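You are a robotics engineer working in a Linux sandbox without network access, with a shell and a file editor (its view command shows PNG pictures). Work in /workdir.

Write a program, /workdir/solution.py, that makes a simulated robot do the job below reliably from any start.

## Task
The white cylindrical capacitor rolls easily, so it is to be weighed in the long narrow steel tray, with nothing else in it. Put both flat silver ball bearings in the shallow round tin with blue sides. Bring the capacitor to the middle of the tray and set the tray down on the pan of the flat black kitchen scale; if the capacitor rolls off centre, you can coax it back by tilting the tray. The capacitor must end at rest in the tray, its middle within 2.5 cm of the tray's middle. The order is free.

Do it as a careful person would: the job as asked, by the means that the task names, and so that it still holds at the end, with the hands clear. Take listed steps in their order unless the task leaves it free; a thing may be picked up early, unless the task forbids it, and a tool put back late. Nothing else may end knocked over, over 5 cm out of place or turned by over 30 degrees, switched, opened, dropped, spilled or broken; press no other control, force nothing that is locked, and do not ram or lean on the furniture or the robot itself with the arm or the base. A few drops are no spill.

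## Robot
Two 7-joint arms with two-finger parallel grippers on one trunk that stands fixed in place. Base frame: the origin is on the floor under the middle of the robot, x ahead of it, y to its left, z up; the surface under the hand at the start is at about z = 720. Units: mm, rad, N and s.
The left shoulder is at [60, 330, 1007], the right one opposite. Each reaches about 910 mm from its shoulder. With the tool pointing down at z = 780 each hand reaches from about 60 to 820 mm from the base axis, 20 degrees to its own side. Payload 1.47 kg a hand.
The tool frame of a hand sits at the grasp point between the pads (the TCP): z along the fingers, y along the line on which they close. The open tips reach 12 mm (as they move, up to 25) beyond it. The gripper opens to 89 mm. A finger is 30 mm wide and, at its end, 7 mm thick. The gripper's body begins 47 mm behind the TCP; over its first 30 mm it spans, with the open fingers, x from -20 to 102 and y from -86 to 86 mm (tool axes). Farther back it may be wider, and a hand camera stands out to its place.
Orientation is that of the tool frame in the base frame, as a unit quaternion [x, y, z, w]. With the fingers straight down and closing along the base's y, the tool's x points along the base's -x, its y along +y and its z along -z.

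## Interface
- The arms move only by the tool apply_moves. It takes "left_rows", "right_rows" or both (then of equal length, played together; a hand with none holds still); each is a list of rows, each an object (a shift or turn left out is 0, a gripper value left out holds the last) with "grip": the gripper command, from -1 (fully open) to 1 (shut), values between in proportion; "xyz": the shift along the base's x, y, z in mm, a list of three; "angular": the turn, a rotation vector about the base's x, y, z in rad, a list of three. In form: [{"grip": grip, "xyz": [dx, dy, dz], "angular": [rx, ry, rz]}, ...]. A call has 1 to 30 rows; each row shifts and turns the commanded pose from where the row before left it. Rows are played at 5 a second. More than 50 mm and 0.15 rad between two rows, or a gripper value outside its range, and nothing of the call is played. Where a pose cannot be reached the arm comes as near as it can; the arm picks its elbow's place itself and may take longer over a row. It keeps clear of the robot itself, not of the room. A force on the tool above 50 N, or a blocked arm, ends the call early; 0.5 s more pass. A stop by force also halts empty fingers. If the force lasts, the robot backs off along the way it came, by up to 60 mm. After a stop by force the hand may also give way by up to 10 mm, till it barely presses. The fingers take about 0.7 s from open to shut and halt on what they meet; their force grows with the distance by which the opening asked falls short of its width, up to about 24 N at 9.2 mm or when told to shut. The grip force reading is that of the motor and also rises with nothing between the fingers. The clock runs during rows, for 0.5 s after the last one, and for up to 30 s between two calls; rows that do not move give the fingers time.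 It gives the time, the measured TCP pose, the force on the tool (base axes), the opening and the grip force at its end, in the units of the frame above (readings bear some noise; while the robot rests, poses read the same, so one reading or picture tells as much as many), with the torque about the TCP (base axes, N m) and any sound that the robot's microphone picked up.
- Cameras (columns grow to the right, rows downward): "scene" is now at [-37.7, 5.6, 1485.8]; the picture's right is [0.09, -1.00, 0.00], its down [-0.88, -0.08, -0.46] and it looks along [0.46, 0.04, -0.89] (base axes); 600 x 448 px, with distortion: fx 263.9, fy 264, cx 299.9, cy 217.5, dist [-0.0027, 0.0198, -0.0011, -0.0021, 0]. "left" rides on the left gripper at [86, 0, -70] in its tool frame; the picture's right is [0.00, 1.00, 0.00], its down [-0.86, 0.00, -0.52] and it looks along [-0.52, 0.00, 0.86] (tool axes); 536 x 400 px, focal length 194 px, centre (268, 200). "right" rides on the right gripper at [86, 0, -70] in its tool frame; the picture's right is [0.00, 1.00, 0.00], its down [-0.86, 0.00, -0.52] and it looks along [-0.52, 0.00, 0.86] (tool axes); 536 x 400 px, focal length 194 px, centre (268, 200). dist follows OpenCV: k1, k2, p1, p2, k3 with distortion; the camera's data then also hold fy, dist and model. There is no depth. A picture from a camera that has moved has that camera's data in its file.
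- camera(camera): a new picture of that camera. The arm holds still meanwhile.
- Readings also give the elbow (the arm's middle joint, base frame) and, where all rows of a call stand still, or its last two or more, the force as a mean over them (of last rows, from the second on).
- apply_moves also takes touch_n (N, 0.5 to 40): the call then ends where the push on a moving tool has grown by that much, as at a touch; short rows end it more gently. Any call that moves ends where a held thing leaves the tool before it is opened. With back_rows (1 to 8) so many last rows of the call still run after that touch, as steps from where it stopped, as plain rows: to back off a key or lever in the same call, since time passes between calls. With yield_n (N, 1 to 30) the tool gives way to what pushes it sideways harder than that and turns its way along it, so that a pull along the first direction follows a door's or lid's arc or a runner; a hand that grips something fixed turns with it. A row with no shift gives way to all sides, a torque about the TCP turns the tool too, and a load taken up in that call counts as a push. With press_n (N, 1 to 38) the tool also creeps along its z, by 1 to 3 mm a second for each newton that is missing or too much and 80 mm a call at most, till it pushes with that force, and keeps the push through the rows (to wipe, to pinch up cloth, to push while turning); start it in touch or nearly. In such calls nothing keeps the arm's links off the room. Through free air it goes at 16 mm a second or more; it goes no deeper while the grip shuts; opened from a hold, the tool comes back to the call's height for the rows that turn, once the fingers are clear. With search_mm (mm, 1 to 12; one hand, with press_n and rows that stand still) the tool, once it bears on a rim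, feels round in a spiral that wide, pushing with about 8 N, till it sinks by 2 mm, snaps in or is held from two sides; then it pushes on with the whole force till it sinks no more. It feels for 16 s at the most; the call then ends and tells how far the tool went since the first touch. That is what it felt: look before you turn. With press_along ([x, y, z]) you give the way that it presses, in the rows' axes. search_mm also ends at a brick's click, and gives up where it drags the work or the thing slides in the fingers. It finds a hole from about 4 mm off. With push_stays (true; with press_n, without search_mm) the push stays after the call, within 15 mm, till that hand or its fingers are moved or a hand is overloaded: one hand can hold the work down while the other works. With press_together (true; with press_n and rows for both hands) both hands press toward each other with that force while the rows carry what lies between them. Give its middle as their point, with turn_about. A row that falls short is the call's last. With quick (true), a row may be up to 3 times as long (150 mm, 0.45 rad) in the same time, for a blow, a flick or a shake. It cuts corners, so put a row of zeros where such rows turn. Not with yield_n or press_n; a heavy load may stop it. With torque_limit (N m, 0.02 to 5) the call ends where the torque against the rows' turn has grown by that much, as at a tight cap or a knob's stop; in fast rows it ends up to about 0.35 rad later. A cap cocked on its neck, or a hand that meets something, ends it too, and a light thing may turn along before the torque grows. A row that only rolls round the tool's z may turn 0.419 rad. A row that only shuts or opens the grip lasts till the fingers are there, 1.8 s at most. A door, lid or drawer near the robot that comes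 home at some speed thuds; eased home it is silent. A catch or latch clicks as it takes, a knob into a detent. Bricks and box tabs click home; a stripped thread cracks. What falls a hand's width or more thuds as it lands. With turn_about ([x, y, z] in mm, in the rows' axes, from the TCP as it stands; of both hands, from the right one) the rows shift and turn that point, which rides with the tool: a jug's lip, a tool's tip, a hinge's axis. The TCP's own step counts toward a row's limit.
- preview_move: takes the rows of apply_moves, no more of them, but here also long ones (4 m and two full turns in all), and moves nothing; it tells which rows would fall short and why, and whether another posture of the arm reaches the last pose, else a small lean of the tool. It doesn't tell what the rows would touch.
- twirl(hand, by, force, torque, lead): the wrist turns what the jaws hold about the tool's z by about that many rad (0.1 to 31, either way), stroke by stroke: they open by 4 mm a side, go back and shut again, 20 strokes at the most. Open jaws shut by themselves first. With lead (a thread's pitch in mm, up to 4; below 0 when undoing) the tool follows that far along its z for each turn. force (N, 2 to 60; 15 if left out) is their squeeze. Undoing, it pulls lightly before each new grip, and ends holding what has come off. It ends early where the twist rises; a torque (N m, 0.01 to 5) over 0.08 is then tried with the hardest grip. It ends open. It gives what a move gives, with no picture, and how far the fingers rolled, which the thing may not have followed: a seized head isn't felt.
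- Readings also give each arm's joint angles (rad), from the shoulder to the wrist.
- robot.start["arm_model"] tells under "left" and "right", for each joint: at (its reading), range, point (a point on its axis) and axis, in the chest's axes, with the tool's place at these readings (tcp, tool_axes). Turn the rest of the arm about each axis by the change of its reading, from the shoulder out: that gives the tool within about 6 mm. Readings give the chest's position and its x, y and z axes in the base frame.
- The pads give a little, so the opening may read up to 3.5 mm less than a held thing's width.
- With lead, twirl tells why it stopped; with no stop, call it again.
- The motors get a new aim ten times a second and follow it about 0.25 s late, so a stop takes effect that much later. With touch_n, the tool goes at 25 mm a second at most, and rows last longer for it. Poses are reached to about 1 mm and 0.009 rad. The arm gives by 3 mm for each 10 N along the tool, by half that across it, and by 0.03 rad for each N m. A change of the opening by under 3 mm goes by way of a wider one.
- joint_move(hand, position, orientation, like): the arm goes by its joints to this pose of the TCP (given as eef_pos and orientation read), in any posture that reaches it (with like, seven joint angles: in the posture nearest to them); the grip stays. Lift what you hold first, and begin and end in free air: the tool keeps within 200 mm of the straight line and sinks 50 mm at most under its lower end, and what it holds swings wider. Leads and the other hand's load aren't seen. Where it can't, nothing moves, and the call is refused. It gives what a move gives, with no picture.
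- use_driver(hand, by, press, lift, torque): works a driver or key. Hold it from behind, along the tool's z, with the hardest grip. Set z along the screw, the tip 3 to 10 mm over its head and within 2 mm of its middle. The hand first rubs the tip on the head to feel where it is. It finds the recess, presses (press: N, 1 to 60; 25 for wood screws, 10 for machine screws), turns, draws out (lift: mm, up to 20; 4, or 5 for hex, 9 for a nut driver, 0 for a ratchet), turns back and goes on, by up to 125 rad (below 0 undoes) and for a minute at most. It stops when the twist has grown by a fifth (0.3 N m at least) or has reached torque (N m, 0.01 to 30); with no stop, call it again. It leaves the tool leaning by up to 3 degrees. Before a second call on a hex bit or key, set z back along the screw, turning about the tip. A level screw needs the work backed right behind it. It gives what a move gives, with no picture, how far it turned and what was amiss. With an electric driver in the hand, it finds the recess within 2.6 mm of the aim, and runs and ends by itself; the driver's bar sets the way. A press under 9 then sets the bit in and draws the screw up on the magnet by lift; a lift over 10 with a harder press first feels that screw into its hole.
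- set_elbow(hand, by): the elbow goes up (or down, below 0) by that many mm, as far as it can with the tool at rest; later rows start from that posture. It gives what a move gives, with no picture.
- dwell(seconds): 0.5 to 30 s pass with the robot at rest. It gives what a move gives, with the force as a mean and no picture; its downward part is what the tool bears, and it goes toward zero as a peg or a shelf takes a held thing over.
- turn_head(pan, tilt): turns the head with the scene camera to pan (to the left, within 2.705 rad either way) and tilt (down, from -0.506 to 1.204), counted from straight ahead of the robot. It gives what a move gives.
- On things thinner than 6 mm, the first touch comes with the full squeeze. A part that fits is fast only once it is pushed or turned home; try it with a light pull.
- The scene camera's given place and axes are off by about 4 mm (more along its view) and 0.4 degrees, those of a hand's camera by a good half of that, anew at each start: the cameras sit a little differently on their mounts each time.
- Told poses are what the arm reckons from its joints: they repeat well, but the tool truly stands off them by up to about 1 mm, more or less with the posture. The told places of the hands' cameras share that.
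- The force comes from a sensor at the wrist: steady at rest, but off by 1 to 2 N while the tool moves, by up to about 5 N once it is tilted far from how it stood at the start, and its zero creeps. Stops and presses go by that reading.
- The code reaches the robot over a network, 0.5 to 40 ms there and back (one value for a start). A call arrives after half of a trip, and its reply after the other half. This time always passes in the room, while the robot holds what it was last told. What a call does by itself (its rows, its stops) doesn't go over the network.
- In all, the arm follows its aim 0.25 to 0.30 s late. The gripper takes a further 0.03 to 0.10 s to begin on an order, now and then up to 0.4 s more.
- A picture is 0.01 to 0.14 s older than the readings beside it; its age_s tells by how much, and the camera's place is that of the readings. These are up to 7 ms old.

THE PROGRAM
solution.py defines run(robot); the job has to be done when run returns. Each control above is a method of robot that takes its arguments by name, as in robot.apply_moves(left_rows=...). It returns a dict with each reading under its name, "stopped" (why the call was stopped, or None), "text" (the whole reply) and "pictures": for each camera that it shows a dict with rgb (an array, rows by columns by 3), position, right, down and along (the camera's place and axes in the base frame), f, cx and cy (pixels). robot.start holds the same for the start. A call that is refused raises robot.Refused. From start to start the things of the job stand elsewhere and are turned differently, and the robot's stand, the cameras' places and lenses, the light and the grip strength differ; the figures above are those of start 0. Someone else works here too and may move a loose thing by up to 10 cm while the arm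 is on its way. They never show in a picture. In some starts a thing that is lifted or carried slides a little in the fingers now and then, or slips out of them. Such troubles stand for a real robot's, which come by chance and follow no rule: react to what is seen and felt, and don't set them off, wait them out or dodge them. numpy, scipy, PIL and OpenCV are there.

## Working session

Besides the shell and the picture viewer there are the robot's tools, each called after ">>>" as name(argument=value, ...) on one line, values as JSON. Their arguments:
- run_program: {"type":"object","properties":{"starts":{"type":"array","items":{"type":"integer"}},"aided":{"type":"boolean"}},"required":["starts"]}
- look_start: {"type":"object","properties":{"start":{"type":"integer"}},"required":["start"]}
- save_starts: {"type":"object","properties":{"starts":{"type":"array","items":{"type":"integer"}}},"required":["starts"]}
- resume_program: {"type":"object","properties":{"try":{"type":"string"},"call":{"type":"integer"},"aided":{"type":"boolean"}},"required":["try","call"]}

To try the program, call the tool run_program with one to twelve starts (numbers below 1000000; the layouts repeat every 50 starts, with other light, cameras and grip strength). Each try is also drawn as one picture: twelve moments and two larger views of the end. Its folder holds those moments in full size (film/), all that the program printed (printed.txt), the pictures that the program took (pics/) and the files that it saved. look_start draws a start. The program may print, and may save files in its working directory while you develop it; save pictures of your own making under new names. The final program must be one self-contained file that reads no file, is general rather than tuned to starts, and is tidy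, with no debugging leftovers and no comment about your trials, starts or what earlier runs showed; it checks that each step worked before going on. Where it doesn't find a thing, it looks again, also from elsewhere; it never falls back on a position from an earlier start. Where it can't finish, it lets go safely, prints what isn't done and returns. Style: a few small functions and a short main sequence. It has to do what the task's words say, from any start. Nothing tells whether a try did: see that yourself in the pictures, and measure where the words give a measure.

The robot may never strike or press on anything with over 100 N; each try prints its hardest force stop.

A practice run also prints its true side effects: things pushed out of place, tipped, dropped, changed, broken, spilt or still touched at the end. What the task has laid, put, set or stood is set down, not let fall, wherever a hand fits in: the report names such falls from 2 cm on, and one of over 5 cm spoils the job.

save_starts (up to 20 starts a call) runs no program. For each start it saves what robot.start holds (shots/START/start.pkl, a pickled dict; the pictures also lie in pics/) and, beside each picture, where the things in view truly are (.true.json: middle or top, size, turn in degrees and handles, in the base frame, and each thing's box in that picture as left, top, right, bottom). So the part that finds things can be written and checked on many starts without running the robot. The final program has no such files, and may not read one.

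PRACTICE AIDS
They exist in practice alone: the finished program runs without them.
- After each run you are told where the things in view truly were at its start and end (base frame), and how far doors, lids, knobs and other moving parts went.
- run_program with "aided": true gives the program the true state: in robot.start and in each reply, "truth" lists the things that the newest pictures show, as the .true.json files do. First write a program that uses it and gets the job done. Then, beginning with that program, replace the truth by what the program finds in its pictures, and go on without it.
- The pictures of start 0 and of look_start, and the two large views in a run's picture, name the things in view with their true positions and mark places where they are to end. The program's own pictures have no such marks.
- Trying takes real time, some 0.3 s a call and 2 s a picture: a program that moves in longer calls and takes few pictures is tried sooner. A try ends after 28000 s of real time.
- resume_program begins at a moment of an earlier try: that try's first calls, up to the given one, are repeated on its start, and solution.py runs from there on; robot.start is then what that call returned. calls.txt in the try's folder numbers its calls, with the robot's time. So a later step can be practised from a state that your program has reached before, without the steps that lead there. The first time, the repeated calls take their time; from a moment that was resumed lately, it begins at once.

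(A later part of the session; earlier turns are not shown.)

```bash
cd /workdir; cat > truth.py <<'E'
import json,pickle,sys,glob
def things(s):
    out=[]
    seen=set()
    for c in ['scene','left','right']:
        for t in json.load(open(f'shots/{s}/pics/000_{c}.true.json'))['things']:
            k=(t['name'],tuple(t.get('centre',t.get('top'))))
            if k not in seen:
                seen.add(k); out.append(t)
    return out
if __name__=='__main__':
  for s in range(30):
    st=pickle.load(open(f'shots/{s}/start.pkl','rb'))
    print('---',s,st['left_eef_pos'],st['right_eef_pos'],st['head pan, tilt'],st['chest position'],st['chest axes'][0])
    for t in sorted(things(s),key=lambda t:t['name']):
        if 'film' in t['name'] or 'wedge' in t['name']: continue
        print('   ',t['name'],t.get('centre',t.get('top')),t.get('size'),t.get('yaw'),t.get('foot_top_z'))
E
python3 truth.py
```

```text
--- 0 [541.1, 314.4, 1006.1] [511.9, -185.9, 954.7] [0.087, 1.087] [-0.0, 0.0, 1006.8] [1.0, 0.0004, 0.0]
    ball bearing [736.0, 115.0, 727.0] [35.0, 35.0, 11.0] 93.0 [722.0, 733.0]
    ball bearing [739.0, 55.0, 727.0] [35.0, 35.0, 11.0] 93.0 [722.0, 733.0]
    kitchen scale pan [702.0, -170.0, 738.0] [146.0, 140.0] 90.0 None
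    new fan capacitor [721.0, 236.0, 734.0] [52.0, 25.0, 25.0] 93.0 [722.0, 747.0]
    open varnish tin [535.0, -240.0, 763.0] [74.0, 72.0, 85.0] 90.0 [720.0, 805.0]
    shallow liner tin [449.0, 164.0, 731.0] [82.0, 80.0, 22.0] 82.0 [720.0, 742.0]
    steel iron tray [735.0, 135.0, 722.0] [250.0, 82.0] 93.0 None
    steel iron tray [735.0, 135.0, 727.0] [260.0, 90.0, 14.0] 93.0 [720.0, 734.0]
    steel varnish cup [535.0, -130.0, 751.0] [78.0, 76.0, 62.0] 90.0 [720.0, 782.0]
--- 1 [465.9, 262.2, 994.8] [570.8, -196.0, 958.3] [0.269, 0.986] [-0.0, -0.2, 1006.8] [1.0, 0.0004, 0.0]
    ball bearing [770.0, 50.0, 727.0] [35.0, 35.0, 11.0] 90.0 [722.0, 733.0]
    ball bearing [770.0, -10.0, 727.0] [35.0, 35.0, 11.0] 90.0 [722.0, 733.0]
    fan rotor [370.0, 219.0, 743.0] [75.0, 46.0, 46.0] 90.0 [720.0, 766.0]
    kitchen scale [770.0, -220.0, 729.0] [170.0, 220.0, 18.0] 90.0 [720.0, 738.0]
    kitchen scale pan [752.0, -220.0, 738.0] [146.0, 140.0] 90.0 None
    motor shell [370.0, -160.0, 734.0] [100.0, 100.0, 28.0] 90.0 [720.0, 748.0]
    new fan capacitor [761.0, 171.0, 734.0] [52.0, 25.0, 25.0] 90.0 [722.0, 747.0]
    open varnish tin [585.0, -290.0, 763.0] [74.0, 72.0, 85.0] 90.0 [720.0, 805.0]
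    shallow liner tin [669.0, 105.0, 731.0] [82.0, 80.0, 22.0] -86.0 [720.0, 742.0]
    steel iron tray [770.0, 70.0, 722.0] [250.0, 82.0] 90.0 None
    steel iron tray [770.0, 70.0, 727.0] [260.0, 90.0, 14.0] 90.0 [720.0, 734.0]
    steel varnish cup [585.0, -180.0, 751.0] [78.0, 76.0, 62.0] 90.0 [720.0, 782.0]
    wiping rag [584.0, -27.0, 723.0] None None None
--- 2 [429.1, 173.6, 1028.0] [473.1, -199.8, 971.2] [-0.127, 0.855] [-0.0, -0.1, 1007.2] [1.0, 0.0004, 0.0]
    ball bearing [674.0, 26.0, 727.0] [35.0, 35.0, 11.0] 83.0 [722.0, 733.0]
    ball bearing [666.0, -33.0, 727.0] [35.0, 35.0, 11.0] 83.0 [722.0, 733.0]
    fan rotor [320.0, 169.0, 743.0] [75.0, 46.0, 46.0] 90.0 [720.0, 766.0]
    kitchen scale pan [702.0, -270.0, 738.0] [146.0, 140.0] 90.0 None
    motor shell [320.0, -210.0, 734.0] [100.0, 100.0, 28.0] 90.0 [720.0, 748.0]
    new fan capacitor [680.0, 148.0, 734.0] [52.0, 25.0, 25.0] 83.0 [722.0, 747.0]
    open varnish tin [535.0, -340.0, 763.0] [74.0, 72.0, 85.0] 90.0 [720.0, 805.0]
    rewound round stator [320.0, -70.0, 738.0] [88.0, 88.0, 37.0] 90.0 [720.0, 757.0]
    shallow liner tin [446.0, 88.0, 731.0] [82.0, 80.0, 22.0] -27.0 [720.0, 742.0]
    steel iron tray [676.0, 46.0, 722.0] [250.0, 82.0] 83.0 None
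    steel iron tray [676.0, 46.0, 727.0] [260.0, 90.0, 14.0] 83.0 [720.0, 734.0]
    steel varnish cup [535.0, -230.0, 751.0] [78.0, 76.0, 62.0] 90.0 [720.0, 782.0]
    wiping rag [534.0, -77.0, 723.0] None None None
--- 3 [409.2, 216.0, 1063.6] [421.5, -190.3, 1012.0] [-0.096, 1.016] [0.0, -0.1, 1007.2] [1.0, 0.0004, 0.0]
    ball bearing [802.0, 69.0, 727.0] [35.0, 35.0, 11.0] 93.0 [722.0, 733.0]
    ball bearing [805.0, 9.0, 727.0] [35.0, 35.0, 11.0] 93.0 [722.0, 733.0]
    fan rotor [370.0, 219.0, 743.0] [75.0, 46.0, 46.0] 90.0 [720.0, 766.0]
    kitchen scale pan [752.0, -220.0, 738.0] [146.0, 140.0] 90.0 None
    motor shell [370.0, -160.0, 734.0] [100.0, 100.0, 28.0] 90.0 [720.0, 748.0]
    new fan capacitor [788.0, 190.0, 734.0] [52.0, 25.0, 25.0] 93.0 [722.0, 747.0]
    open varnish tin [585.0, -290.0, 763.0] [74.0, 72.0, 85.0] 90.0 [720.0, 805.0]
    paint brush [370.0, -400.0, 728.0] [220.0, 51.0, 17.0] -180.0 [720.0, 737.0]
    rewound round stator [370.0, -20.0, 738.0] [88.0, 88.0, 37.0] 90.0 [720.0, 757.0]
    shallow liner tin [630.0, 112.0, 731.0] [82.0, 80.0, 22.0] 160.0 [720.0, 742.0]
    steel iron tray [801.0, 89.0, 722.0] [250.0, 82.0] 93.0 None
    steel iron tray [801.0, 89.0, 727.0] [260.0, 90.0, 14.0] 93.0 [720.0, 734.0]
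    steel varnish cup [585.0, -180.0, 751.0] [78.0, 76.0, 62.0] 90.0 [720.0, 782.0]
    wiping rag [584.0, -27.0, 723.0] None None None
--- 4 [415.6, 203.9, 1061.1] [497.7, -239.8, 981.0] [-0.096, 0.686] [-0.0, 0.1, 1006.9] [1.0, 0.0004, 0.0]
    ball bearing [761.0, 51.0, 727.0] [35.0, 35.0, 11.0] 52.0 [722.0, 733.0]
    ball bearing [723.0, 4.0, 727.0] [35.0, 35.0, 11.0] 52.0 [722.0, 733.0]
    fan rotor [320.0, 219.0, 743.0] [75.0, 46.0, 46.0] 90.0 [720.0, 766.0]
    kitchen scale [720.0, -220.0, 729.0] [170.0, 220.0, 18.0] 90.0 [720.0, 738.0]
    kitchen scale pan [702.0, -220.0, 738.0] [146.0, 140.0] 90.0 None
    motor shell [320.0, -160.0, 734.0] [100.0, 100.0, 28.0] 90.0 [720.0, 748.0]
    new fan capacitor [829.0, 151.0, 734.0] [52.0, 25.0, 25.0] 52.0 [722.0, 747.0]
    open varnish tin [535.0, -290.0, 763.0] [74.0, 72.0, 85.0] 90.0 [720.0, 805.0]
    paint brush [320.0, -400.0, 728.0] [220.0, 51.0, 17.0] -180.0 [720.0, 737.0]
    shallow liner tin [561.0, 91.0, 731.0] [82.0, 80.0, 22.0] 92.0 [720.0, 742.0]
    steel iron tray [773.0, 66.0, 722.0] [250.0, 82.0] 52.0 None
    steel iron tray [773.0, 66.0, 727.0] [260.0, 90.0, 14.0] 52.0 [720.0, 734.0]
    steel varnish cup [535.0, -180.0, 751.0] [78.0, 76.0, 62.0] 90.0 [720.0, 782.0]
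    wiping rag [534.0, -27.0, 723.0] None None None
--- 5 [414.3, 204.5, 1063.3] [606.7, -165.7, 968.4] [0.028, 0.96] [0.0, -0.0, 1006.8] [1.0, 0.0004, 0.0]
    ball bearing [805.0, 68.0, 727.0] [35.0, 35.0, 11.0] 147.0 [722.0, 733.0]
    ball bearing [855.0, 35.0, 727.0] [35.0, 35.0, 11.0] 147.0 [722.0, 733.0]
    fan rotor [320.0, 219.0, 743.0] [75.0, 46.0, 46.0] 90.0 [720.0, 766.0]
    kitchen scale [720.0, -220.0, 729.0] [170.0, 220.0, 18.0] 90.0 [720.0, 738.0]
    kitchen scale pan [702.0, -220.0, 738.0] [146.0, 140.0] 90.0 None
    kitchen scale tare button [806.0, -165.0, 739.0] None None None
    new fan capacitor [698.0, 126.0, 734.0] [52.0, 25.0, 25.0] 147.0 [722.0, 747.0]
    open varnish tin [535.0, -290.0, 763.0] [74.0, 72.0, 85.0] 90.0 [720.0, 805.0]
    shallow liner tin [557.0, 104.0, 731.0] [82.0, 80.0, 22.0] -136.0 [720.0, 742.0]
    steel iron tray [788.0, 78.0, 722.0] [250.0, 82.0] 147.0 None
    steel iron tray [788.0, 78.0, 727.0] [260.0, 90.0, 14.0] 147.0 [720.0, 734.0]
    steel varnish cup [535.0, -180.0, 751.0] [78.0, 76.0, 62.0] 90.0 [720.0, 782.0]
    wiping rag [534.0, -27.0, 723.0] None None None
--- 6 [469.0, 255.3, 968.8] [452.8, -94.6, 1040.2] [-0.138, 0.803] [-0.0, 0.1, 1006.9] [1.0, 0.0, 0.0]
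    ball bearing [770.0, 100.0, 727.0] [35.0, 35.0, 11.0] 90.0 [722.0, 733.0]
    ball bearing [770.0, 40.0, 727.0] [35.0, 35.0, 11.0] 90.0 [722.0, 733.0]
    fan rotor [370.0, 269.0, 743.0] [75.0, 46.0, 46.0] 90.0 [720.0, 766.0]
    kitchen scale pan [752.0, -170.0, 738.0] [146.0, 140.0] 90.0 None
    new fan capacitor [761.0, 221.0, 734.0] [52.0, 25.0, 25.0] 90.0 [722.0, 747.0]
    shallow liner tin [550.0, 157.0, 731.0] [82.0, 80.0, 22.0] 164.0 [720.0, 742.0]
    steel iron tray [770.0, 120.0, 722.0] [250.0, 82.0] 90.0 None
    steel iron tray [770.0, 120.0, 727.0] [260.0, 90.0, 14.0] 90.0 [720.0, 734.0]
--- 7 [443.0, 134.1, 1017.2] [416.3, -203.5, 1027.5] [-0.276, 0.803] [0.0, 0.1, 1007.2] [1.0, 0.0004, 0.0]
    ball bearing [677.0, 1.0, 727.0] [35.0, 35.0, 11.0] 98.0 [722.0, 733.0]
    ball bearing [686.0, -58.0, 727.0] [35.0, 35.0, 11.0] 98.0 [722.0, 733.0]
    fan rotor [320.0, 169.0, 743.0] [75.0, 46.0, 46.0] 90.0 [720.0, 766.0]
    kitchen scale pan [702.0, -270.0, 738.0] [146.0, 140.0] 90.0 None
    motor shell [320.0, -210.0, 734.0] [100.0, 100.0, 28.0] 90.0 [720.0, 748.0]
    new fan capacitor [651.0, 120.0, 734.0] [52.0, 25.0, 25.0] 98.0 [722.0, 747.0]
    open varnish tin [535.0, -340.0, 763.0] [74.0, 72.0, 85.0] 90.0 [720.0, 805.0]
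    rewound round stator [320.0, -70.0, 738.0] [88.0, 88.0, 37.0] 90.0 [720.0, 757.0]
    shallow liner tin [547.0, 38.0, 731.0] [82.0, 80.0, 22.0] 175.0 [720.0, 742.0]
    steel iron tray [674.0, 21.0, 722.0] [250.0, 82.0] 98.0 None
    steel iron tray [674.0, 21.0, 727.0] [260.0, 90.0, 14.0] 98.0 [720.0, 734.0]
    steel varnish cup [535.0, -230.0, 751.0] [78.0, 76.0, 62.0] 90.0 [720.0, 782.0]
--- 8 [562.5, 229.2, 986.4] [441.8, -138.5, 1026.5] [-0.279, 0.771] [-0.0, -0.0, 1007.0] [1.0, 0.0004, 0.0]
    ball bearing [771.0, 24.0, 727.0] [35.0, 35.0, 11.0] 112.0 [722.0, 733.0]
    ball bearing [793.0, -32.0, 727.0] [35.0, 35.0, 11.0] 112.0 [722.0, 733.0]
    kitchen scale pan [752.0, -220.0, 738.0] [146.0, 140.0] 90.0 None
    motor shell [370.0, -160.0, 734.0] [100.0, 100.0, 28.0] 90.0 [720.0, 748.0]
    new fan capacitor [717.0, 133.0, 734.0] [52.0, 25.0, 25.0] 112.0 [722.0, 747.0]
    shallow liner tin [489.0, 100.0, 731.0] [82.0, 80.0, 22.0] -42.0 [720.0, 742.0]
    steel iron tray [763.0, 42.0, 722.0] [250.0, 82.0] 112.0 None
    steel iron tray [763.0, 42.0, 727.0] [260.0, 90.0, 14.0] 112.0 [720.0, 734.0]
--- 9 [424.7, 183.2, 1053.0] [537.9, -140.4, 961.6] [0.073, 0.822] [0.0, -0.0, 1007.0] [1.0, 0.0004, 0.0]
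    ball bearing [768.0, 59.0, 727.0] [35.0, 35.0, 11.0] 137.0 [722.0, 733.0]
    ball bearing [811.0, 17.0, 727.0] [35.0, 35.0, 11.0] 137.0 [722.0, 733.0]
    fan rotor [320.0, 219.0, 743.0] [75.0, 46.0, 46.0] 90.0 [720.0, 766.0]
    kitchen scale [720.0, -220.0, 729.0] [170.0, 220.0, 18.0] 90.0 [720.0, 738.0]
    kitchen scale pan [702.0, -220.0, 738.0] [146.0, 140.0] 90.0 None
    motor shell [320.0, -160.0, 734.0] [100.0, 100.0, 28.0] 90.0 [720.0, 748.0]
    new fan capacitor [674.0, 135.0, 734.0] [52.0, 25.0, 25.0] 137.0 [722.0, 747.0]
    open varnish tin [535.0, -290.0, 763.0] [74.0, 72.0, 85.0] 90.0 [720.0, 805.0]
    rewound round stator [320.0, -20.0, 738.0] [88.0, 88.0, 37.0] 90.0 [720.0, 757.0]
    shallow liner tin [502.0, 111.0, 731.0] [82.0, 80.0, 22.0] 44.0 [720.0, 742.0]
    steel iron tray [753.0, 72.0, 722.0] [250.0, 82.0] 137.0 None
    steel iron tray [753.0, 72.0, 727.0] [260.0, 90.0, 14.0] 137.0 [720.0, 734.0]
    steel varnish cup [535.0, -180.0, 751.0] [78.0, 76.0, 62.0] 90.0 [720.0, 782.0]
    wiping rag [534.0, -27.0, 723.0] None None None
--- 10 [582.3, 291.5, 990.7] [451.3, -103.5, 981.9] [0.255, 0.784] [0.2, 0.0, 1007.0] [1.0, 0.0, 0.0]
    ball bearing [667.0, 73.0, 727.0] [35.0, 35.0, 11.0] 80.0 [722.0, 733.0]
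    ball bearing [657.0, 14.0, 727.0] [35.0, 35.0, 11.0] 80.0 [722.0, 733.0]
    kitchen scale pan [702.0, -220.0, 738.0] [146.0, 140.0] 90.0 None
    motor shell [320.0, -160.0, 734.0] [100.0, 100.0, 28.0] 90.0 [720.0, 748.0]
    new fan capacitor [680.0, 194.0, 734.0] [52.0, 25.0, 25.0] 80.0 [722.0, 747.0]
    rewound round stator [320.0, -20.0, 738.0] [88.0, 88.0, 37.0] 90.0 [720.0, 757.0]
    shallow liner tin [448.0, 155.0, 731.0] [82.0, 80.0, 22.0] -73.0 [720.0, 742.0]
    steel iron tray [671.0, 93.0, 722.0] [250.0, 82.0] 80.0 None
    steel iron tray [671.0, 93.0, 727.0] [260.0, 90.0, 14.0] 80.0 [720.0, 734.0]
    steel varnish cup [535.0, -180.0, 751.0] [78.0, 76.0, 62.0] 90.0 [720.0, 782.0]
    wiping rag [534.0, -27.0, 723.0] None None None
--- 11 [464.3, 262.1, 1005.8] [427.4, -176.6, 1050.6] [-0.093, 0.929] [-0.2, -0.1, 1006.9] [1.0, 0.0004, 0.0]
    ball bearing [733.0, 38.0, 727.0] [35.0, 35.0, 11.0] 93.0 [722.0, 733.0]
    ball bearing [736.0, -22.0, 727.0] [35.0, 35.0, 11.0] 93.0 [722.0, 733.0]
    fan rotor [320.0, 219.0, 743.0] [75.0, 46.0, 46.0] 90.0 [720.0, 766.0]
    kitchen scale pan [702.0, -220.0, 738.0] [146.0, 140.0] 90.0 None
    new fan capacitor [718.0, 159.0, 734.0] [52.0, 25.0, 25.0] 93.0 [722.0, 747.0]
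    shallow liner tin [447.0, 101.0, 731.0] [82.0, 80.0, 22.0] 6.0 [720.0, 742.0]
    steel iron tray [732.0, 58.0, 722.0] [250.0, 82.0] 93.0 None
    steel iron tray [732.0, 58.0, 727.0] [260.0, 90.0, 14.0] 93.0 [720.0, 734.0]
--- 12 [444.0, 248.2, 1032.4] [432.5, -163.9, 1020.8] [0.075, 1.044] [0.1, 0.1, 1006.8] [1.0, 0.0004, 0.0]
    ball bearing [720.0, 100.0, 727.0] [35.0, 35.0, 11.0] 90.0 [722.0, 733.0]
    ball bearing [720.0, 40.0, 727.0] [35.0, 35.0, 11.0] 90.0 [722.0, 733.0]
    fan rotor [320.0, 269.0, 743.0] [75.0, 46.0, 46.0] 90.0 [720.0, 766.0]
    kitchen scale pan [702.0, -170.0, 738.0] [146.0, 140.0] 90.0 None
    motor shell [320.0, -110.0, 734.0] [100.0, 100.0, 28.0] 90.0 [720.0, 748.0]
    new fan capacitor [711.0, 221.0, 734.0] [52.0, 25.0, 25.0] 90.0 [722.0, 747.0]
    open varnish tin [535.0, -240.0, 763.0] [74.0, 72.0, 85.0] 90.0 [720.0, 805.0]
    shallow liner tin [467.0, 158.0, 731.0] [82.0, 80.0, 22.0] 76.0 [720.0, 742.0]
    steel iron tray [720.0, 120.0, 722.0] [250.0, 82.0] 90.0 None
    steel iron tray [720.0, 120.0, 727.0] [260.0, 90.0, 14.0] 90.0 [720.0, 734.0]
    steel varnish cup [535.0, -130.0, 751.0] [78.0, 76.0, 62.0] 90.0 [720.0, 782.0]
--- 13 [604.9, 243.9, 958.4] [418.8, -197.1, 1054.6] [0.03, 0.841] [-0.2, 0.1, 1006.8] [1.0, 0.0004, 0.0]
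    ball bearing [799.0, 66.0, 727.0] [35.0, 35.0, 11.0] 141.0 [722.0, 733.0]
    ball bearing [845.0, 28.0, 727.0] [35.0, 35.0, 11.0] 141.0 [722.0, 733.0]
    kitchen scale pan [702.0, -220.0, 738.0] [146.0, 140.0] 90.0 None
    new fan capacitor [699.0, 135.0, 734.0] [52.0, 25.0, 25.0] 141.0 [722.0, 747.0]
    shallow liner tin [566.0, 97.0, 731.0] [82.0, 80.0, 22.0] 105.0 [720.0, 742.0]
    steel iron tray [783.0, 78.0, 722.0] [250.0, 82.0] 141.0 None
    steel iron tray [783.0, 78.0, 727.0] [260.0, 90.0, 14.0] 141.0 [720.0, 734.0]
--- 14 [438.2, 147.7, 1043.7] [443.5, -132.6, 1051.1] [0.267, 0.696] [0.1, -0.3, 1006.9] [1.0, 0.0, 0.0]
    ball bearing [773.0, 29.0, 727.0] [35.0, 35.0, 11.0] 110.0 [722.0, 733.0]
    ball bearing [793.0, -27.0, 727.0] [35.0, 35.0, 11.0] 110.0 [722.0, 733.0]
    fan rotor [320.0, 219.0, 743.0] [75.0, 46.0, 46.0] 90.0 [720.0, 766.0]
    kitchen scale pan [702.0, -220.0, 738.0] [146.0, 140.0] 90.0 None
    motor shell [320.0, -160.0, 734.0] [100.0, 100.0, 28.0] 90.0 [720.0, 748.0]
    new fan capacitor [724.0, 140.0, 734.0] [52.0, 25.0, 25.0] 110.0 [722.0, 747.0]
    open varnish tin [535.0, -290.0, 763.0] [74.0, 72.0, 85.0] 90.0 [720.0, 805.0]
    rewound round stator [320.0, -20.0, 738.0] [88.0, 88.0, 37.0] 90.0 [720.0, 757.0]
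    shallow liner tin [475.0, 100.0, 731.0] [82.0, 80.0, 22.0] 14.0 [720.0, 742.0]
    steel iron tray [766.0, 48.0, 722.0] [250.0, 82.0] 110.0 None
    steel iron tray [766.0, 48.0, 727.0] [260.0, 90.0, 14.0] 110.0 [720.0, 734.0]
    steel varnish cup [535.0, -180.0, 751.0] [78.0, 76.0, 62.0] 90.0 [720.0, 782.0]
    wiping rag [534.0, -27.0, 723.0] None None None
--- 15 [427.6, 250.9, 1032.4] [435.0, -158.6, 1016.0] [-0.182, 1.014] [0.0, -0.1, 1007.0] [1.0, 0.0004, 0.0]
    ball bearing [801.0, 88.0, 727.0] [35.0, 35.0, 11.0] 101.0 [722.0, 733.0]
    ball bearing [812.0, 29.0, 727.0] [35.0, 35.0, 11.0] 101.0 [722.0, 733.0]
    fan rotor [370.0, 219.0, 743.0] [75.0, 46.0, 46.0] 90.0 [720.0, 766.0]
    kitchen scale pan [752.0, -220.0, 738.0] [146.0, 140.0] 90.0 None
    motor shell [370.0, -160.0, 734.0] [100.0, 100.0, 28.0] 90.0 [720.0, 748.0]
< truncated lines 190-192 >
... 88.0, 37.0] 90.0 [720.0, 757.0]
    shallow liner tin [524.0, 121.0, 731.0] [82.0, 80.0, 22.0] 106.0 [720.0, 742.0]
    steel iron tray [797.0, 107.0, 722.0] [250.0, 82.0] 101.0 None
    steel iron tray [797.0, 107.0, 727.0] [260.0, 90.0, 14.0] 101.0 [720.0, 734.0]
    steel varnish cup [585.0, -180.0, 751.0] [78.0, 76.0, 62.0] 90.0 [720.0, 782.0]
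    wiping rag [584.0, -27.0, 723.0] None None None
--- 16 [463.2, 265.5, 956.0] [603.5, -242.2, 969.5] [-0.197, 0.953] [-0.1, -0.1, 1007.1] [1.0, 0.0004, 0.0]
    ball bearing [786.0, 68.0, 727.0] [35.0, 35.0, 11.0] 51.0 [722.0, 733.0]
    ball bearing [748.0, 21.0, 727.0] [35.0, 35.0, 11.0] 51.0 [722.0, 733.0]
    fan rotor [370.0, 219.0, 743.0] [75.0, 46.0, 46.0] 90.0 [720.0, 766.0]
    kitchen scale pan [752.0, -220.0, 738.0] [146.0, 140.0] 90.0 None
    new fan capacitor [856.0, 167.0, 734.0] [52.0, 25.0, 25.0] 51.0 [722.0, 747.0]
    open varnish tin [585.0, -290.0, 763.0] [74.0, 72.0, 85.0] 90.0 [720.0, 805.0]
    shallow liner tin [606.0, 106.0, 731.0] [82.0, 80.0, 22.0] -120.0 [720.0, 742.0]
    steel iron tray [799.0, 83.0, 722.0] [250.0, 82.0] 51.0 None
    steel iron tray [799.0, 83.0, 727.0] [260.0, 90.0, 14.0] 51.0 [720.0, 734.0]
    steel varnish cup [585.0, -180.0, 751.0] [78.0, 76.0, 62.0] 90.0 [720.0, 782.0]
--- 17 [433.4, 236.0, 1063.8] [609.1, -267.7, 993.9] [-0.229, 0.864] [-0.1, 0.1, 1006.9] [1.0, 0.0004, 0.0]
    ball bearing [720.0, 50.0, 727.0] [35.0, 35.0, 11.0] 90.0 [722.0, 733.0]
    ball bearing [720.0, -10.0, 727.0] [35.0, 35.0, 11.0] 90.0 [722.0, 733.0]
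    fan rotor [320.0, 219.0, 743.0] [75.0, 46.0, 46.0] 90.0 [720.0, 766.0]
    kitchen scale [720.0, -220.0, 729.0] [170.0, 220.0, 18.0] 90.0 [720.0, 738.0]
    kitchen scale pan [702.0, -220.0, 738.0] [146.0, 140.0] 90.0 None
    kitchen scale tare button [806.0, -165.0, 739.0] None None None
    new fan capacitor [711.0, 171.0, 734.0] [52.0, 25.0, 25.0] 90.0 [722.0, 747.0]
    open varnish tin [535.0, -290.0, 763.0] [74.0, 72.0, 85.0] 90.0 [720.0, 805.0]
    pressboard terminal plate [710.0, -420.0, 722.0] [80.0, 80.0, 4.0] 90.0 [720.0, 724.0]
    shallow liner tin [468.0, 99.0, 731.0] [82.0, 80.0, 22.0] 112.0 [720.0, 742.0]
    steel iron tray [720.0, 70.0, 722.0] [250.0, 82.0] 90.0 None
    steel iron tray [720.0, 70.0, 727.0] [260.0, 90.0, 14.0] 90.0 [720.0, 734.0]
    steel varnish cup [535.0, -180.0, 751.0] [78.0, 76.0, 62.0] 90.0 [720.0, 782.0]
    wiping rag [534.0, -27.0, 723.0] None None None
--- 18 [393.0, 244.0, 1048.4] [442.3, -136.8, 1051.6] [0.206, 0.96] [-0.2, 0.0, 1006.9] [1.0, 0.0, 0.0]
    ball bearing [747.0, 95.0, 727.0] [35.0, 35.0, 11.0] 86.0 [722.0, 733.0]
    ball bearing [742.0, 35.0, 727.0] [35.0, 35.0, 11.0] 86.0 [722.0, 733.0]
    fan rotor [320.0, 269.0, 743.0] [75.0, 46.0, 46.0] 90.0 [720.0, 766.0]
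    kitchen scale pan [702.0, -170.0, 738.0] [146.0, 140.0] 90.0 None
    motor shell [320.0, -110.0, 734.0] [100.0, 100.0, 28.0] 90.0 [720.0, 748.0]
    new fan capacitor [747.0, 216.0, 734.0] [52.0, 25.0, 25.0] 86.0 [722.0, 747.0]
    open varnish tin [535.0, -240.0, 763.0] [74.0, 72.0, 85.0] 90.0 [720.0, 805.0]
    rewound round stator [320.0, 30.0, 738.0] [88.0, 88.0, 37.0] 90.0 [720.0, 757.0]
    shallow liner tin [455.0, 162.0, 731.0] [82.0, 80.0, 22.0] -88.0 [720.0, 742.0]
    steel iron tray [748.0, 115.0, 722.0] [250.0, 82.0] 86.0 None
    steel iron tray [748.0, 115.0, 727.0] [260.0, 90.0, 14.0] 86.0 [720.0, 734.0]
    steel varnish cup [535.0, -130.0, 751.0] [78.0, 76.0, 62.0] 90.0 [720.0, 782.0]
    wiping rag [534.0, 23.0, 723.0] None None None
--- 19 [424.8, 183.6, 1036.7] [423.4, -185.7, 1016.3] [0.188, 1.072] [-0.1, -0.1, 1007.1] [1.0, 0.0004, 0.0]
    ball bearing [720.0, 50.0, 727.0] [35.0, 35.0, 11.0] 90.0 [722.0, 733.0]
    ball bearing [720.0, -10.0, 727.0] [35.0, 35.0, 11.0] 90.0 [722.0, 733.0]
    fan rotor [320.0, 219.0, 743.0] [75.0, 46.0, 46.0] 90.0 [720.0, 766.0]
    kitchen scale pan [702.0, -220.0, 738.0] [146.0, 140.0] 90.0 None
    motor shell [320.0, -160.0, 734.0] [100.0, 100.0, 28.0] 90.0 [720.0, 748.0]
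    new fan capacitor [711.0, 171.0, 734.0] [52.0, 25.0, 25.0] 90.0 [722.0, 747.0]
    open varnish tin [535.0, -290.0, 763.0] [74.0, 72.0, 85.0] 90.0 [720.0, 805.0]
    rewound round stator [320.0, -20.0, 738.0] [88.0, 88.0, 37.0] 90.0 [720.0, 757.0]
    shallow liner tin [417.0, 91.0, 731.0] [82.0, 80.0, 22.0] 107.0 [720.0, 742.0]
    steel iron tray [720.0, 70.0, 722.0] [250.0, 82.0] 90.0 None
    steel iron tray [720.0, 70.0, 727.0] [260.0, 90.0, 14.0] 90.0 [720.0, 734.0]
    steel varnish cup [535.0, -180.0, 751.0] [78.0, 76.0, 62.0] 90.0 [720.0, 782.0]
    wiping rag [534.0, -27.0, 723.0] None None None
--- 20 [419.7, 195.8, 1031.4] [446.8, -120.8, 1046.3] [-0.15, 1.08] [-0.1, -0.1, 1006.9] [1.0, 0.0, 0.0]
    ball bearing [666.0, 41.0, 727.0] [35.0, 35.0, 11.0] 95.0 [722.0, 733.0]
    ball bearing [671.0, -19.0, 727.0] [35.0, 35.0, 11.0] 95.0 [722.0, 733.0]
    fan rotor [320.0, 219.0, 743.0] [75.0, 46.0, 46.0] 90.0 [720.0, 766.0]
    kitchen scale pan [702.0, -220.0, 738.0] [146.0, 140.0] 90.0 None
    motor shell [320.0, -160.0, 734.0] [100.0, 100.0, 28.0] 90.0 [720.0, 748.0]
    new fan capacitor [646.0, 161.0, 734.0] [52.0, 25.0, 25.0] 95.0 [722.0, 747.0]
    open varnish tin [535.0, -290.0, 763.0] [74.0, 72.0, 85.0] 90.0 [720.0, 805.0]
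    rewound round stator [320.0, -20.0, 738.0] [88.0, 88.0, 37.0] 90.0 [720.0, 757.0]
    shallow liner tin [450.0, 106.0, 731.0] [82.0, 80.0, 22.0] 8.0 [720.0, 742.0]
    steel iron tray [664.0, 61.0, 722.0] [250.0, 82.0] 95.0 None
    steel iron tray [664.0, 61.0, 727.0] [260.0, 90.0, 14.0] 95.0 [720.0, 734.0]
    steel varnish cup [535.0, -180.0, 751.0] [78.0, 76.0, 62.0] 90.0 [720.0, 782.0]
    wiping rag [534.0, -27.0, 723.0] None None None
--- 21 [433.0, 163.7, 1017.2] [442.2, -135.3, 1008.9] [-0.175, 1.059] [-0.1, 0.1, 1007.0] [1.0, 0.0, 0.0]
    ball bearing [720.0, 50.0, 727.0] [35.0, 35.0, 11.0] 90.0 [722.0, 733.0]
    ball bearing [720.0, -10.0, 727.0] [35.0, 35.0, 11.0] 90.0 [722.0, 733.0]
    fan rotor [320.0, 219.0, 743.0] [75.0, 46.0, 46.0] 90.0 [720.0, 766.0]
    kitchen scale pan [702.0, -220.0, 738.0] [146.0, 140.0] 90.0 None
    motor shell [320.0, -160.0, 734.0] [100.0, 100.0, 28.0] 90.0 [720.0, 748.0]
    new fan capacitor [711.0, 171.0, 734.0] [52.0, 25.0, 25.0] 90.0 [722.0, 747.0]
    open varnish tin [535.0, -290.0, 763.0] [74.0, 72.0, 85.0] 90.0 [720.0, 805.0]
    rewound round stator [320.0, -20.0, 738.0] [88.0, 88.0, 37.0] 90.0 [720.0, 757.0]
    shallow liner tin [600.0, 110.0, 731.0] [82.0, 80.0, 22.0] 168.0 [720.0, 742.0]
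    steel iron tray [720.0, 70.0, 722.0] [250.0, 82.0] 90.0 None
    steel iron tray [720.0, 70.0, 727.0] [260.0, 90.0, 14.0] 90.0 [720.0, 734.0]
    steel varnish cup [535.0, -180.0, 751.0] [78.0, 76.0, 62.0] 90.0 [720.0, 782.0]
    wiping rag [534.0, -27.0, 723.0] None None None
--- 22 [443.1, 135.0, 1032.5] [438.2, -243.2, 987.1] [-0.051, 0.637] [-0.1, -0.1, 1007.0] [1.0, 0.0004, 0.0]
    ball bearing [770.0, -29.0, 727.0] [35.0, 35.0, 11.0] 91.0 [722.0, 733.0]
    ball bearing [772.0, -89.0, 727.0] [35.0, 35.0, 11.0] 91.0 [722.0, 733.0]
    fan rotor [320.0, 169.0, 743.0] [75.0, 46.0, 46.0] 90.0 [720.0, 766.0]
    kitchen scale pan [702.0, -270.0, 738.0] [146.0, 140.0] 90.0 None
    motor shell [320.0, -210.0, 734.0] [100.0, 100.0, 28.0] 90.0 [720.0, 748.0]
    new fan capacitor [759.0, 92.0, 734.0] [52.0, 25.0, 25.0] 91.0 [722.0, 747.0]
    open varnish tin [535.0, -340.0, 763.0] [74.0, 72.0, 85.0] 90.0 [720.0, 805.0]
    rewound round stator [320.0, -70.0, 738.0] [88.0, 88.0, 37.0] 90.0 [720.0, 757.0]
    shallow liner tin [655.0, 28.0, 731.0] [82.0, 80.0, 22.0] 166.0 [720.0, 742.0]
    steel iron tray [770.0, -9.0, 722.0] [250.0, 82.0] 91.0 None
    steel iron tray [770.0, -9.0, 727.0] [260.0, 90.0, 14.0] 91.0 [720.0, 734.0]
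    steel varnish cup [535.0, -230.0, 751.0] [78.0, 76.0, 62.0] 90.0 [720.0, 782.0]
    wiping rag [534.0, -77.0, 723.0] None None None
--- 23 [416.0, 270.8, 1040.5] [497.1, -143.4, 972.8] [0.255, 0.836] [0.0, 0.2, 1007.0] [1.0, 0.0004, 0.0]
    ball bearing [680.0, 99.0, 727.0] [35.0, 35.0, 11.0] 86.0 [722.0, 733.0]
    ball bearing [676.0, 39.0, 727.0] [35.0, 35.0, 11.0] 86.0 [722.0, 733.0]
    fan rotor [320.0, 269.0, 743.0] [75.0, 46.0, 46.0] 90.0 [720.0, 766.0]
    kitchen scale [720.0, -170.0, 729.0] [170.0, 220.0, 18.0] 90.0 [720.0, 738.0]
    kitchen scale pan [702.0, -170.0, 738.0] [146.0, 140.0] 90.0 None
    motor shell [320.0, -110.0, 734.0] [100.0, 100.0, 28.0] 90.0 [720.0, 748.0]
    new fan capacitor [681.0, 221.0, 734.0] [52.0, 25.0, 25.0] 86.0 [722.0, 747.0]
    open varnish tin [535.0, -240.0, 763.0] [74.0, 72.0, 85.0] 90.0 [720.0, 805.0]
    rewound round stator [320.0, 30.0, 738.0] [88.0, 88.0, 37.0] 90.0 [720.0, 757.0]
    shallow liner tin [561.0, 157.0, 731.0] [82.0, 80.0, 22.0] -172.0 [720.0, 742.0]
    steel iron tray [682.0, 119.0, 722.0] [250.0, 82.0] 86.0 None
    steel iron tray [682.0, 119.0, 727.0] [260.0, 90.0, 14.0] 86.0 [720.0, 734.0]
    steel varnish cup [535.0, -130.0, 751.0] [78.0, 76.0, 62.0] 90.0 [720.0, 782.0]
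    wiping rag [534.0, 23.0, 723.0] None None None
--- 24 [420.0, 194.2, 1042.1] [433.9, -160.6, 1025.9] [0.188, 0.845] [0.0, -0.0, 1007.0] [1.0, 0.0004, 0.0]
    ball bearing [720.0, 50.0, 727.0] [35.0, 35.0, 11.0] 90.0 [722.0, 733.0]
    ball bearing [720.0, -10.0, 727.0] [35.0, 35.0, 11.0] 90.0 [722.0, 733.0]
    fan rotor [320.0, 219.0, 743.0] [75.0, 46.0, 46.0] 90.0 [720.0, 766.0]
    kitchen scale pan [702.0, -220.0, 738.0] [146.0, 140.0] 90.0 None
    motor shell [320.0, -160.0, 734.0] [100.0, 100.0, 28.0] 90.0 [720.0, 748.0]
    new fan capacitor [711.0, 171.0, 734.0] [52.0, 25.0, 25.0] 90.0 [722.0, 747.0]
    open varnish tin [535.0, -290.0, 763.0] [74.0, 72.0, 85.0] 90.0 [720.0, 805.0]
    rewound round stator [320.0, -20.0, 738.0] [88.0, 88.0, 37.0] 90.0 [720.0, 757.0]
    shallow liner tin [592.0, 106.0, 731.0] [82.0, 80.0, 22.0] -39.0 [720.0, 742.0]
    steel iron tray [720.0, 70.0, 722.0] [250.0, 82.0] 90.0 None
    steel iron tray [720.0, 70.0, 727.0] [260.0, 90.0, 14.0] 90.0 [720.0, 734.0]
    steel varnish cup [535.0, -180.0, 751.0] [78.0, 76.0, 62.0] 90.0 [720.0, 782.0]
    wiping rag [534.0, -27.0, 723.0] None None None
--- 25 [595.6, 267.6, 985.2] [422.5, -189.4, 1053.1] [-0.08, 0.632] [0.0, -0.0, 1007.1] [1.0, 0.0004, 0.0]
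    ball bearing [789.0, -17.0, 727.0] [35.0, 35.0, 11.0] 91.0 [722.0, 733.0]
    ball bearing [791.0, -77.0, 727.0] [35.0, 35.0, 11.0] 91.0 [722.0, 733.0]
    kitchen scale pan [702.0, -270.0, 738.0] [146.0, 140.0] 90.0 None
    new fan capacitor [778.0, 104.0, 734.0] [52.0, 25.0, 25.0] 91.0 [722.0, 747.0]
    shallow liner tin [581.0, 46.0, 731.0] [82.0, 80.0, 22.0] -95.0 [720.0, 742.0]
    steel iron tray [789.0, 3.0, 722.0] [250.0, 82.0] 91.0 None
    steel iron tray [789.0, 3.0, 727.0] [260.0, 90.0, 14.0] 91.0 [720.0, 734.0]
--- 26 [613.7, 220.9, 958.2] [495.2, -172.3, 974.4] [-0.211, 0.798] [-0.1, -0.0, 1007.1] [1.0, 0.0004, 0.0]
    ball bearing [791.0, 26.0, 727.0] [35.0, 35.0, 11.0] 86.0 [722.0, 733.0]
    ball bearing [786.0, -33.0, 727.0] [35.0, 35.0, 11.0] 86.0 [722.0, 733.0]
    kitchen scale pan [702.0, -270.0, 738.0] [146.0, 140.0] 90.0 None
    new fan capacitor [791.0, 148.0, 734.0] [52.0, 25.0, 25.0] 86.0 [722.0, 747.0]
    shallow liner tin [535.0, 60.0, 731.0] [82.0, 80.0, 22.0] 90.0 [720.0, 742.0]
    steel iron tray [792.0, 46.0, 722.0] [250.0, 82.0] 86.0 None
    steel iron tray [792.0, 46.0, 727.0] [260.0, 90.0, 14.0] 86.0 [720.0, 734.0]
    steel varnish cup [535.0, -230.0, 751.0] [78.0, 76.0, 62.0] 90.0 [720.0, 782.0]
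    wiping rag [534.0, -77.0, 723.0] None None None
--- 27 [405.2, 223.5, 1057.3] [433.3, -163.0, 1022.6] [-0.024, 0.857] [0.1, 0.1, 1006.9] [1.0, 0.0004, 0.0]
    ball bearing [720.0, 50.0, 727.0] [35.0, 35.0, 11.0] 90.0 [722.0, 733.0]
    ball bearing [720.0, -10.0, 727.0] [35.0, 35.0, 11.0] 90.0 [722.0, 733.0]
    fan rotor [320.0, 219.0, 743.0] [75.0, 46.0, 46.0] 90.0 [720.0, 766.0]
    kitchen scale pan [702.0, -220.0, 738.0] [146.0, 140.0] 90.0 None
    motor shell [320.0, -160.0, 734.0] [100.0, 100.0, 28.0] 90.0 [720.0, 748.0]
    new fan capacitor [711.0, 171.0, 734.0] [52.0, 25.0, 25.0] 90.0 [722.0, 747.0]
    open varnish tin [535.0, -290.0, 763.0] [74.0, 72.0, 85.0] 90.0 [720.0, 805.0]
    rewound round stator [320.0, -20.0, 738.0] [88.0, 88.0, 37.0] 90.0 [720.0, 757.0]
    shallow liner tin [516.0, 122.0, 731.0] [82.0, 80.0, 22.0] -86.0 [720.0, 742.0]
    steel iron tray [720.0, 70.0, 722.0] [250.0, 82.0] 90.0 None
    steel iron tray [720.0, 70.0, 727.0] [260.0, 90.0, 14.0] 90.0 [720.0, 734.0]
    steel varnish cup [535.0, -180.0, 751.0] [78.0, 76.0, 62.0] 90.0 [720.0, 782.0]
    wiping rag [534.0, -27.0, 723.0] None None None
--- 28 [440.3, 142.3, 1045.1] [401.9, -229.1, 1052.2] [0.0, 1.04] [-0.0, -0.0, 1007.2] [1.0, 0.0004, 0.0]
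    ball bearing [670.0, -37.0, 727.0] [35.0, 35.0, 11.0] 80.0 [722.0, 733.0]
    ball bearing [659.0, -97.0, 727.0] [35.0, 35.0, 11.0] 80.0 [722.0, 733.0]
    fan rotor [320.0, 169.0, 743.0] [75.0, 46.0, 46.0] 90.0 [720.0, 766.0]
    kitchen scale pan [702.0, -270.0, 738.0] [146.0, 140.0] 90.0 None
    motor shell [320.0, -210.0, 734.0] [100.0, 100.0, 28.0] 90.0 [720.0, 748.0]
    new fan capacitor [682.0, 83.0, 734.0] [52.0, 25.0, 25.0] 80.0 [722.0, 747.0]
    open varnish tin [535.0, -340.0, 763.0] [74.0, 72.0, 85.0] 90.0 [720.0, 805.0]
    rewound round stator [320.0, -70.0, 738.0] [88.0, 88.0, 37.0] 90.0 [720.0, 757.0]
    shallow liner tin [475.0, 48.0, 731.0] [82.0, 80.0, 22.0] 86.0 [720.0, 742.0]
    steel iron tray [673.0, -18.0, 722.0] [250.0, 82.0] 80.0 None
    steel iron tray [673.0, -18.0, 727.0] [260.0, 90.0, 14.0] 80.0 [720.0, 734.0]
    steel varnish cup [535.0, -230.0, 751.0] [78.0, 76.0, 62.0] 90.0 [720.0, 782.0]
--- 29 [427.2, 176.3, 1018.7] [442.4, -135.7, 1030.4] [0.218, 0.756] [0.2, -0.2, 1007.2] [1.0, 0.0, 0.0]
    ball bearing [720.0, 50.0, 727.0] [35.0, 35.0, 11.0] 90.0 [722.0, 733.0]
    ball bearing [720.0, -10.0, 727.0] [35.0, 35.0, 11.0] 90.0 [722.0, 733.0]
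    fan rotor [320.0, 219.0, 743.0] [75.0, 46.0, 46.0] 90.0 [720.0, 766.0]
    kitchen scale pan [702.0, -220.0, 738.0] [146.0, 140.0] 90.0 None
    motor shell [320.0, -160.0, 734.0] [100.0, 100.0, 28.0] 90.0 [720.0, 748.0]
    new fan capacitor [711.0, 171.0, 734.0] [52.0, 25.0, 25.0] 90.0 [722.0, 747.0]
    open varnish tin [535.0, -290.0, 763.0] [74.0, 72.0, 85.0] 90.0 [720.0, 805.0]
    rewound round stator [320.0, -20.0, 738.0] [88.0, 88.0, 37.0] 90.0 [720.0, 757.0]
    shallow liner tin [559.0, 99.0, 731.0] [82.0, 80.0, 22.0] -109.0 [720.0, 742.0]
    steel iron tray [720.0, 70.0, 722.0] [250.0, 82.0] 90.0 None
    steel iron tray [720.0, 70.0, 727.0] [260.0, 90.0, 14.0] 90.0 [720.0, 734.0]
    steel varnish cup [535.0, -180.0, 751.0] [78.0, 76.0, 62.0] 90.0 [720.0, 782.0]
    wiping rag [534.0, -27.0, 723.0] None None None
```

```bash
cd /workdir; mkdir -p v; cat > crop.py <<'E'
import cv2,sys
def crop(src,dst,x0,y0,x1,y1,k):
    im=cv2.imread(src)[y0:y1,x0:x1]
    cv2.imwrite(dst,cv2.resize(im,None,fx=k,fy=k,interpolation=cv2.INTER_CUBIC))
if __name__=='__main__':
    a=sys.argv
    crop(a[1],a[2],*map(int,a[3:7]),float(a[7]))
E
python3 crop.py shots/0/pics/000_scene.png v/a.png 150 60 470 280 4; python3 crop.py shots/0/pics/000_left.png v/b.png 0 0 536 400 2.2;python3 crop.py shots/0/pics/000_right.png v/c.png 0 0 536 400 2.2
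```

```text
(no output)
```

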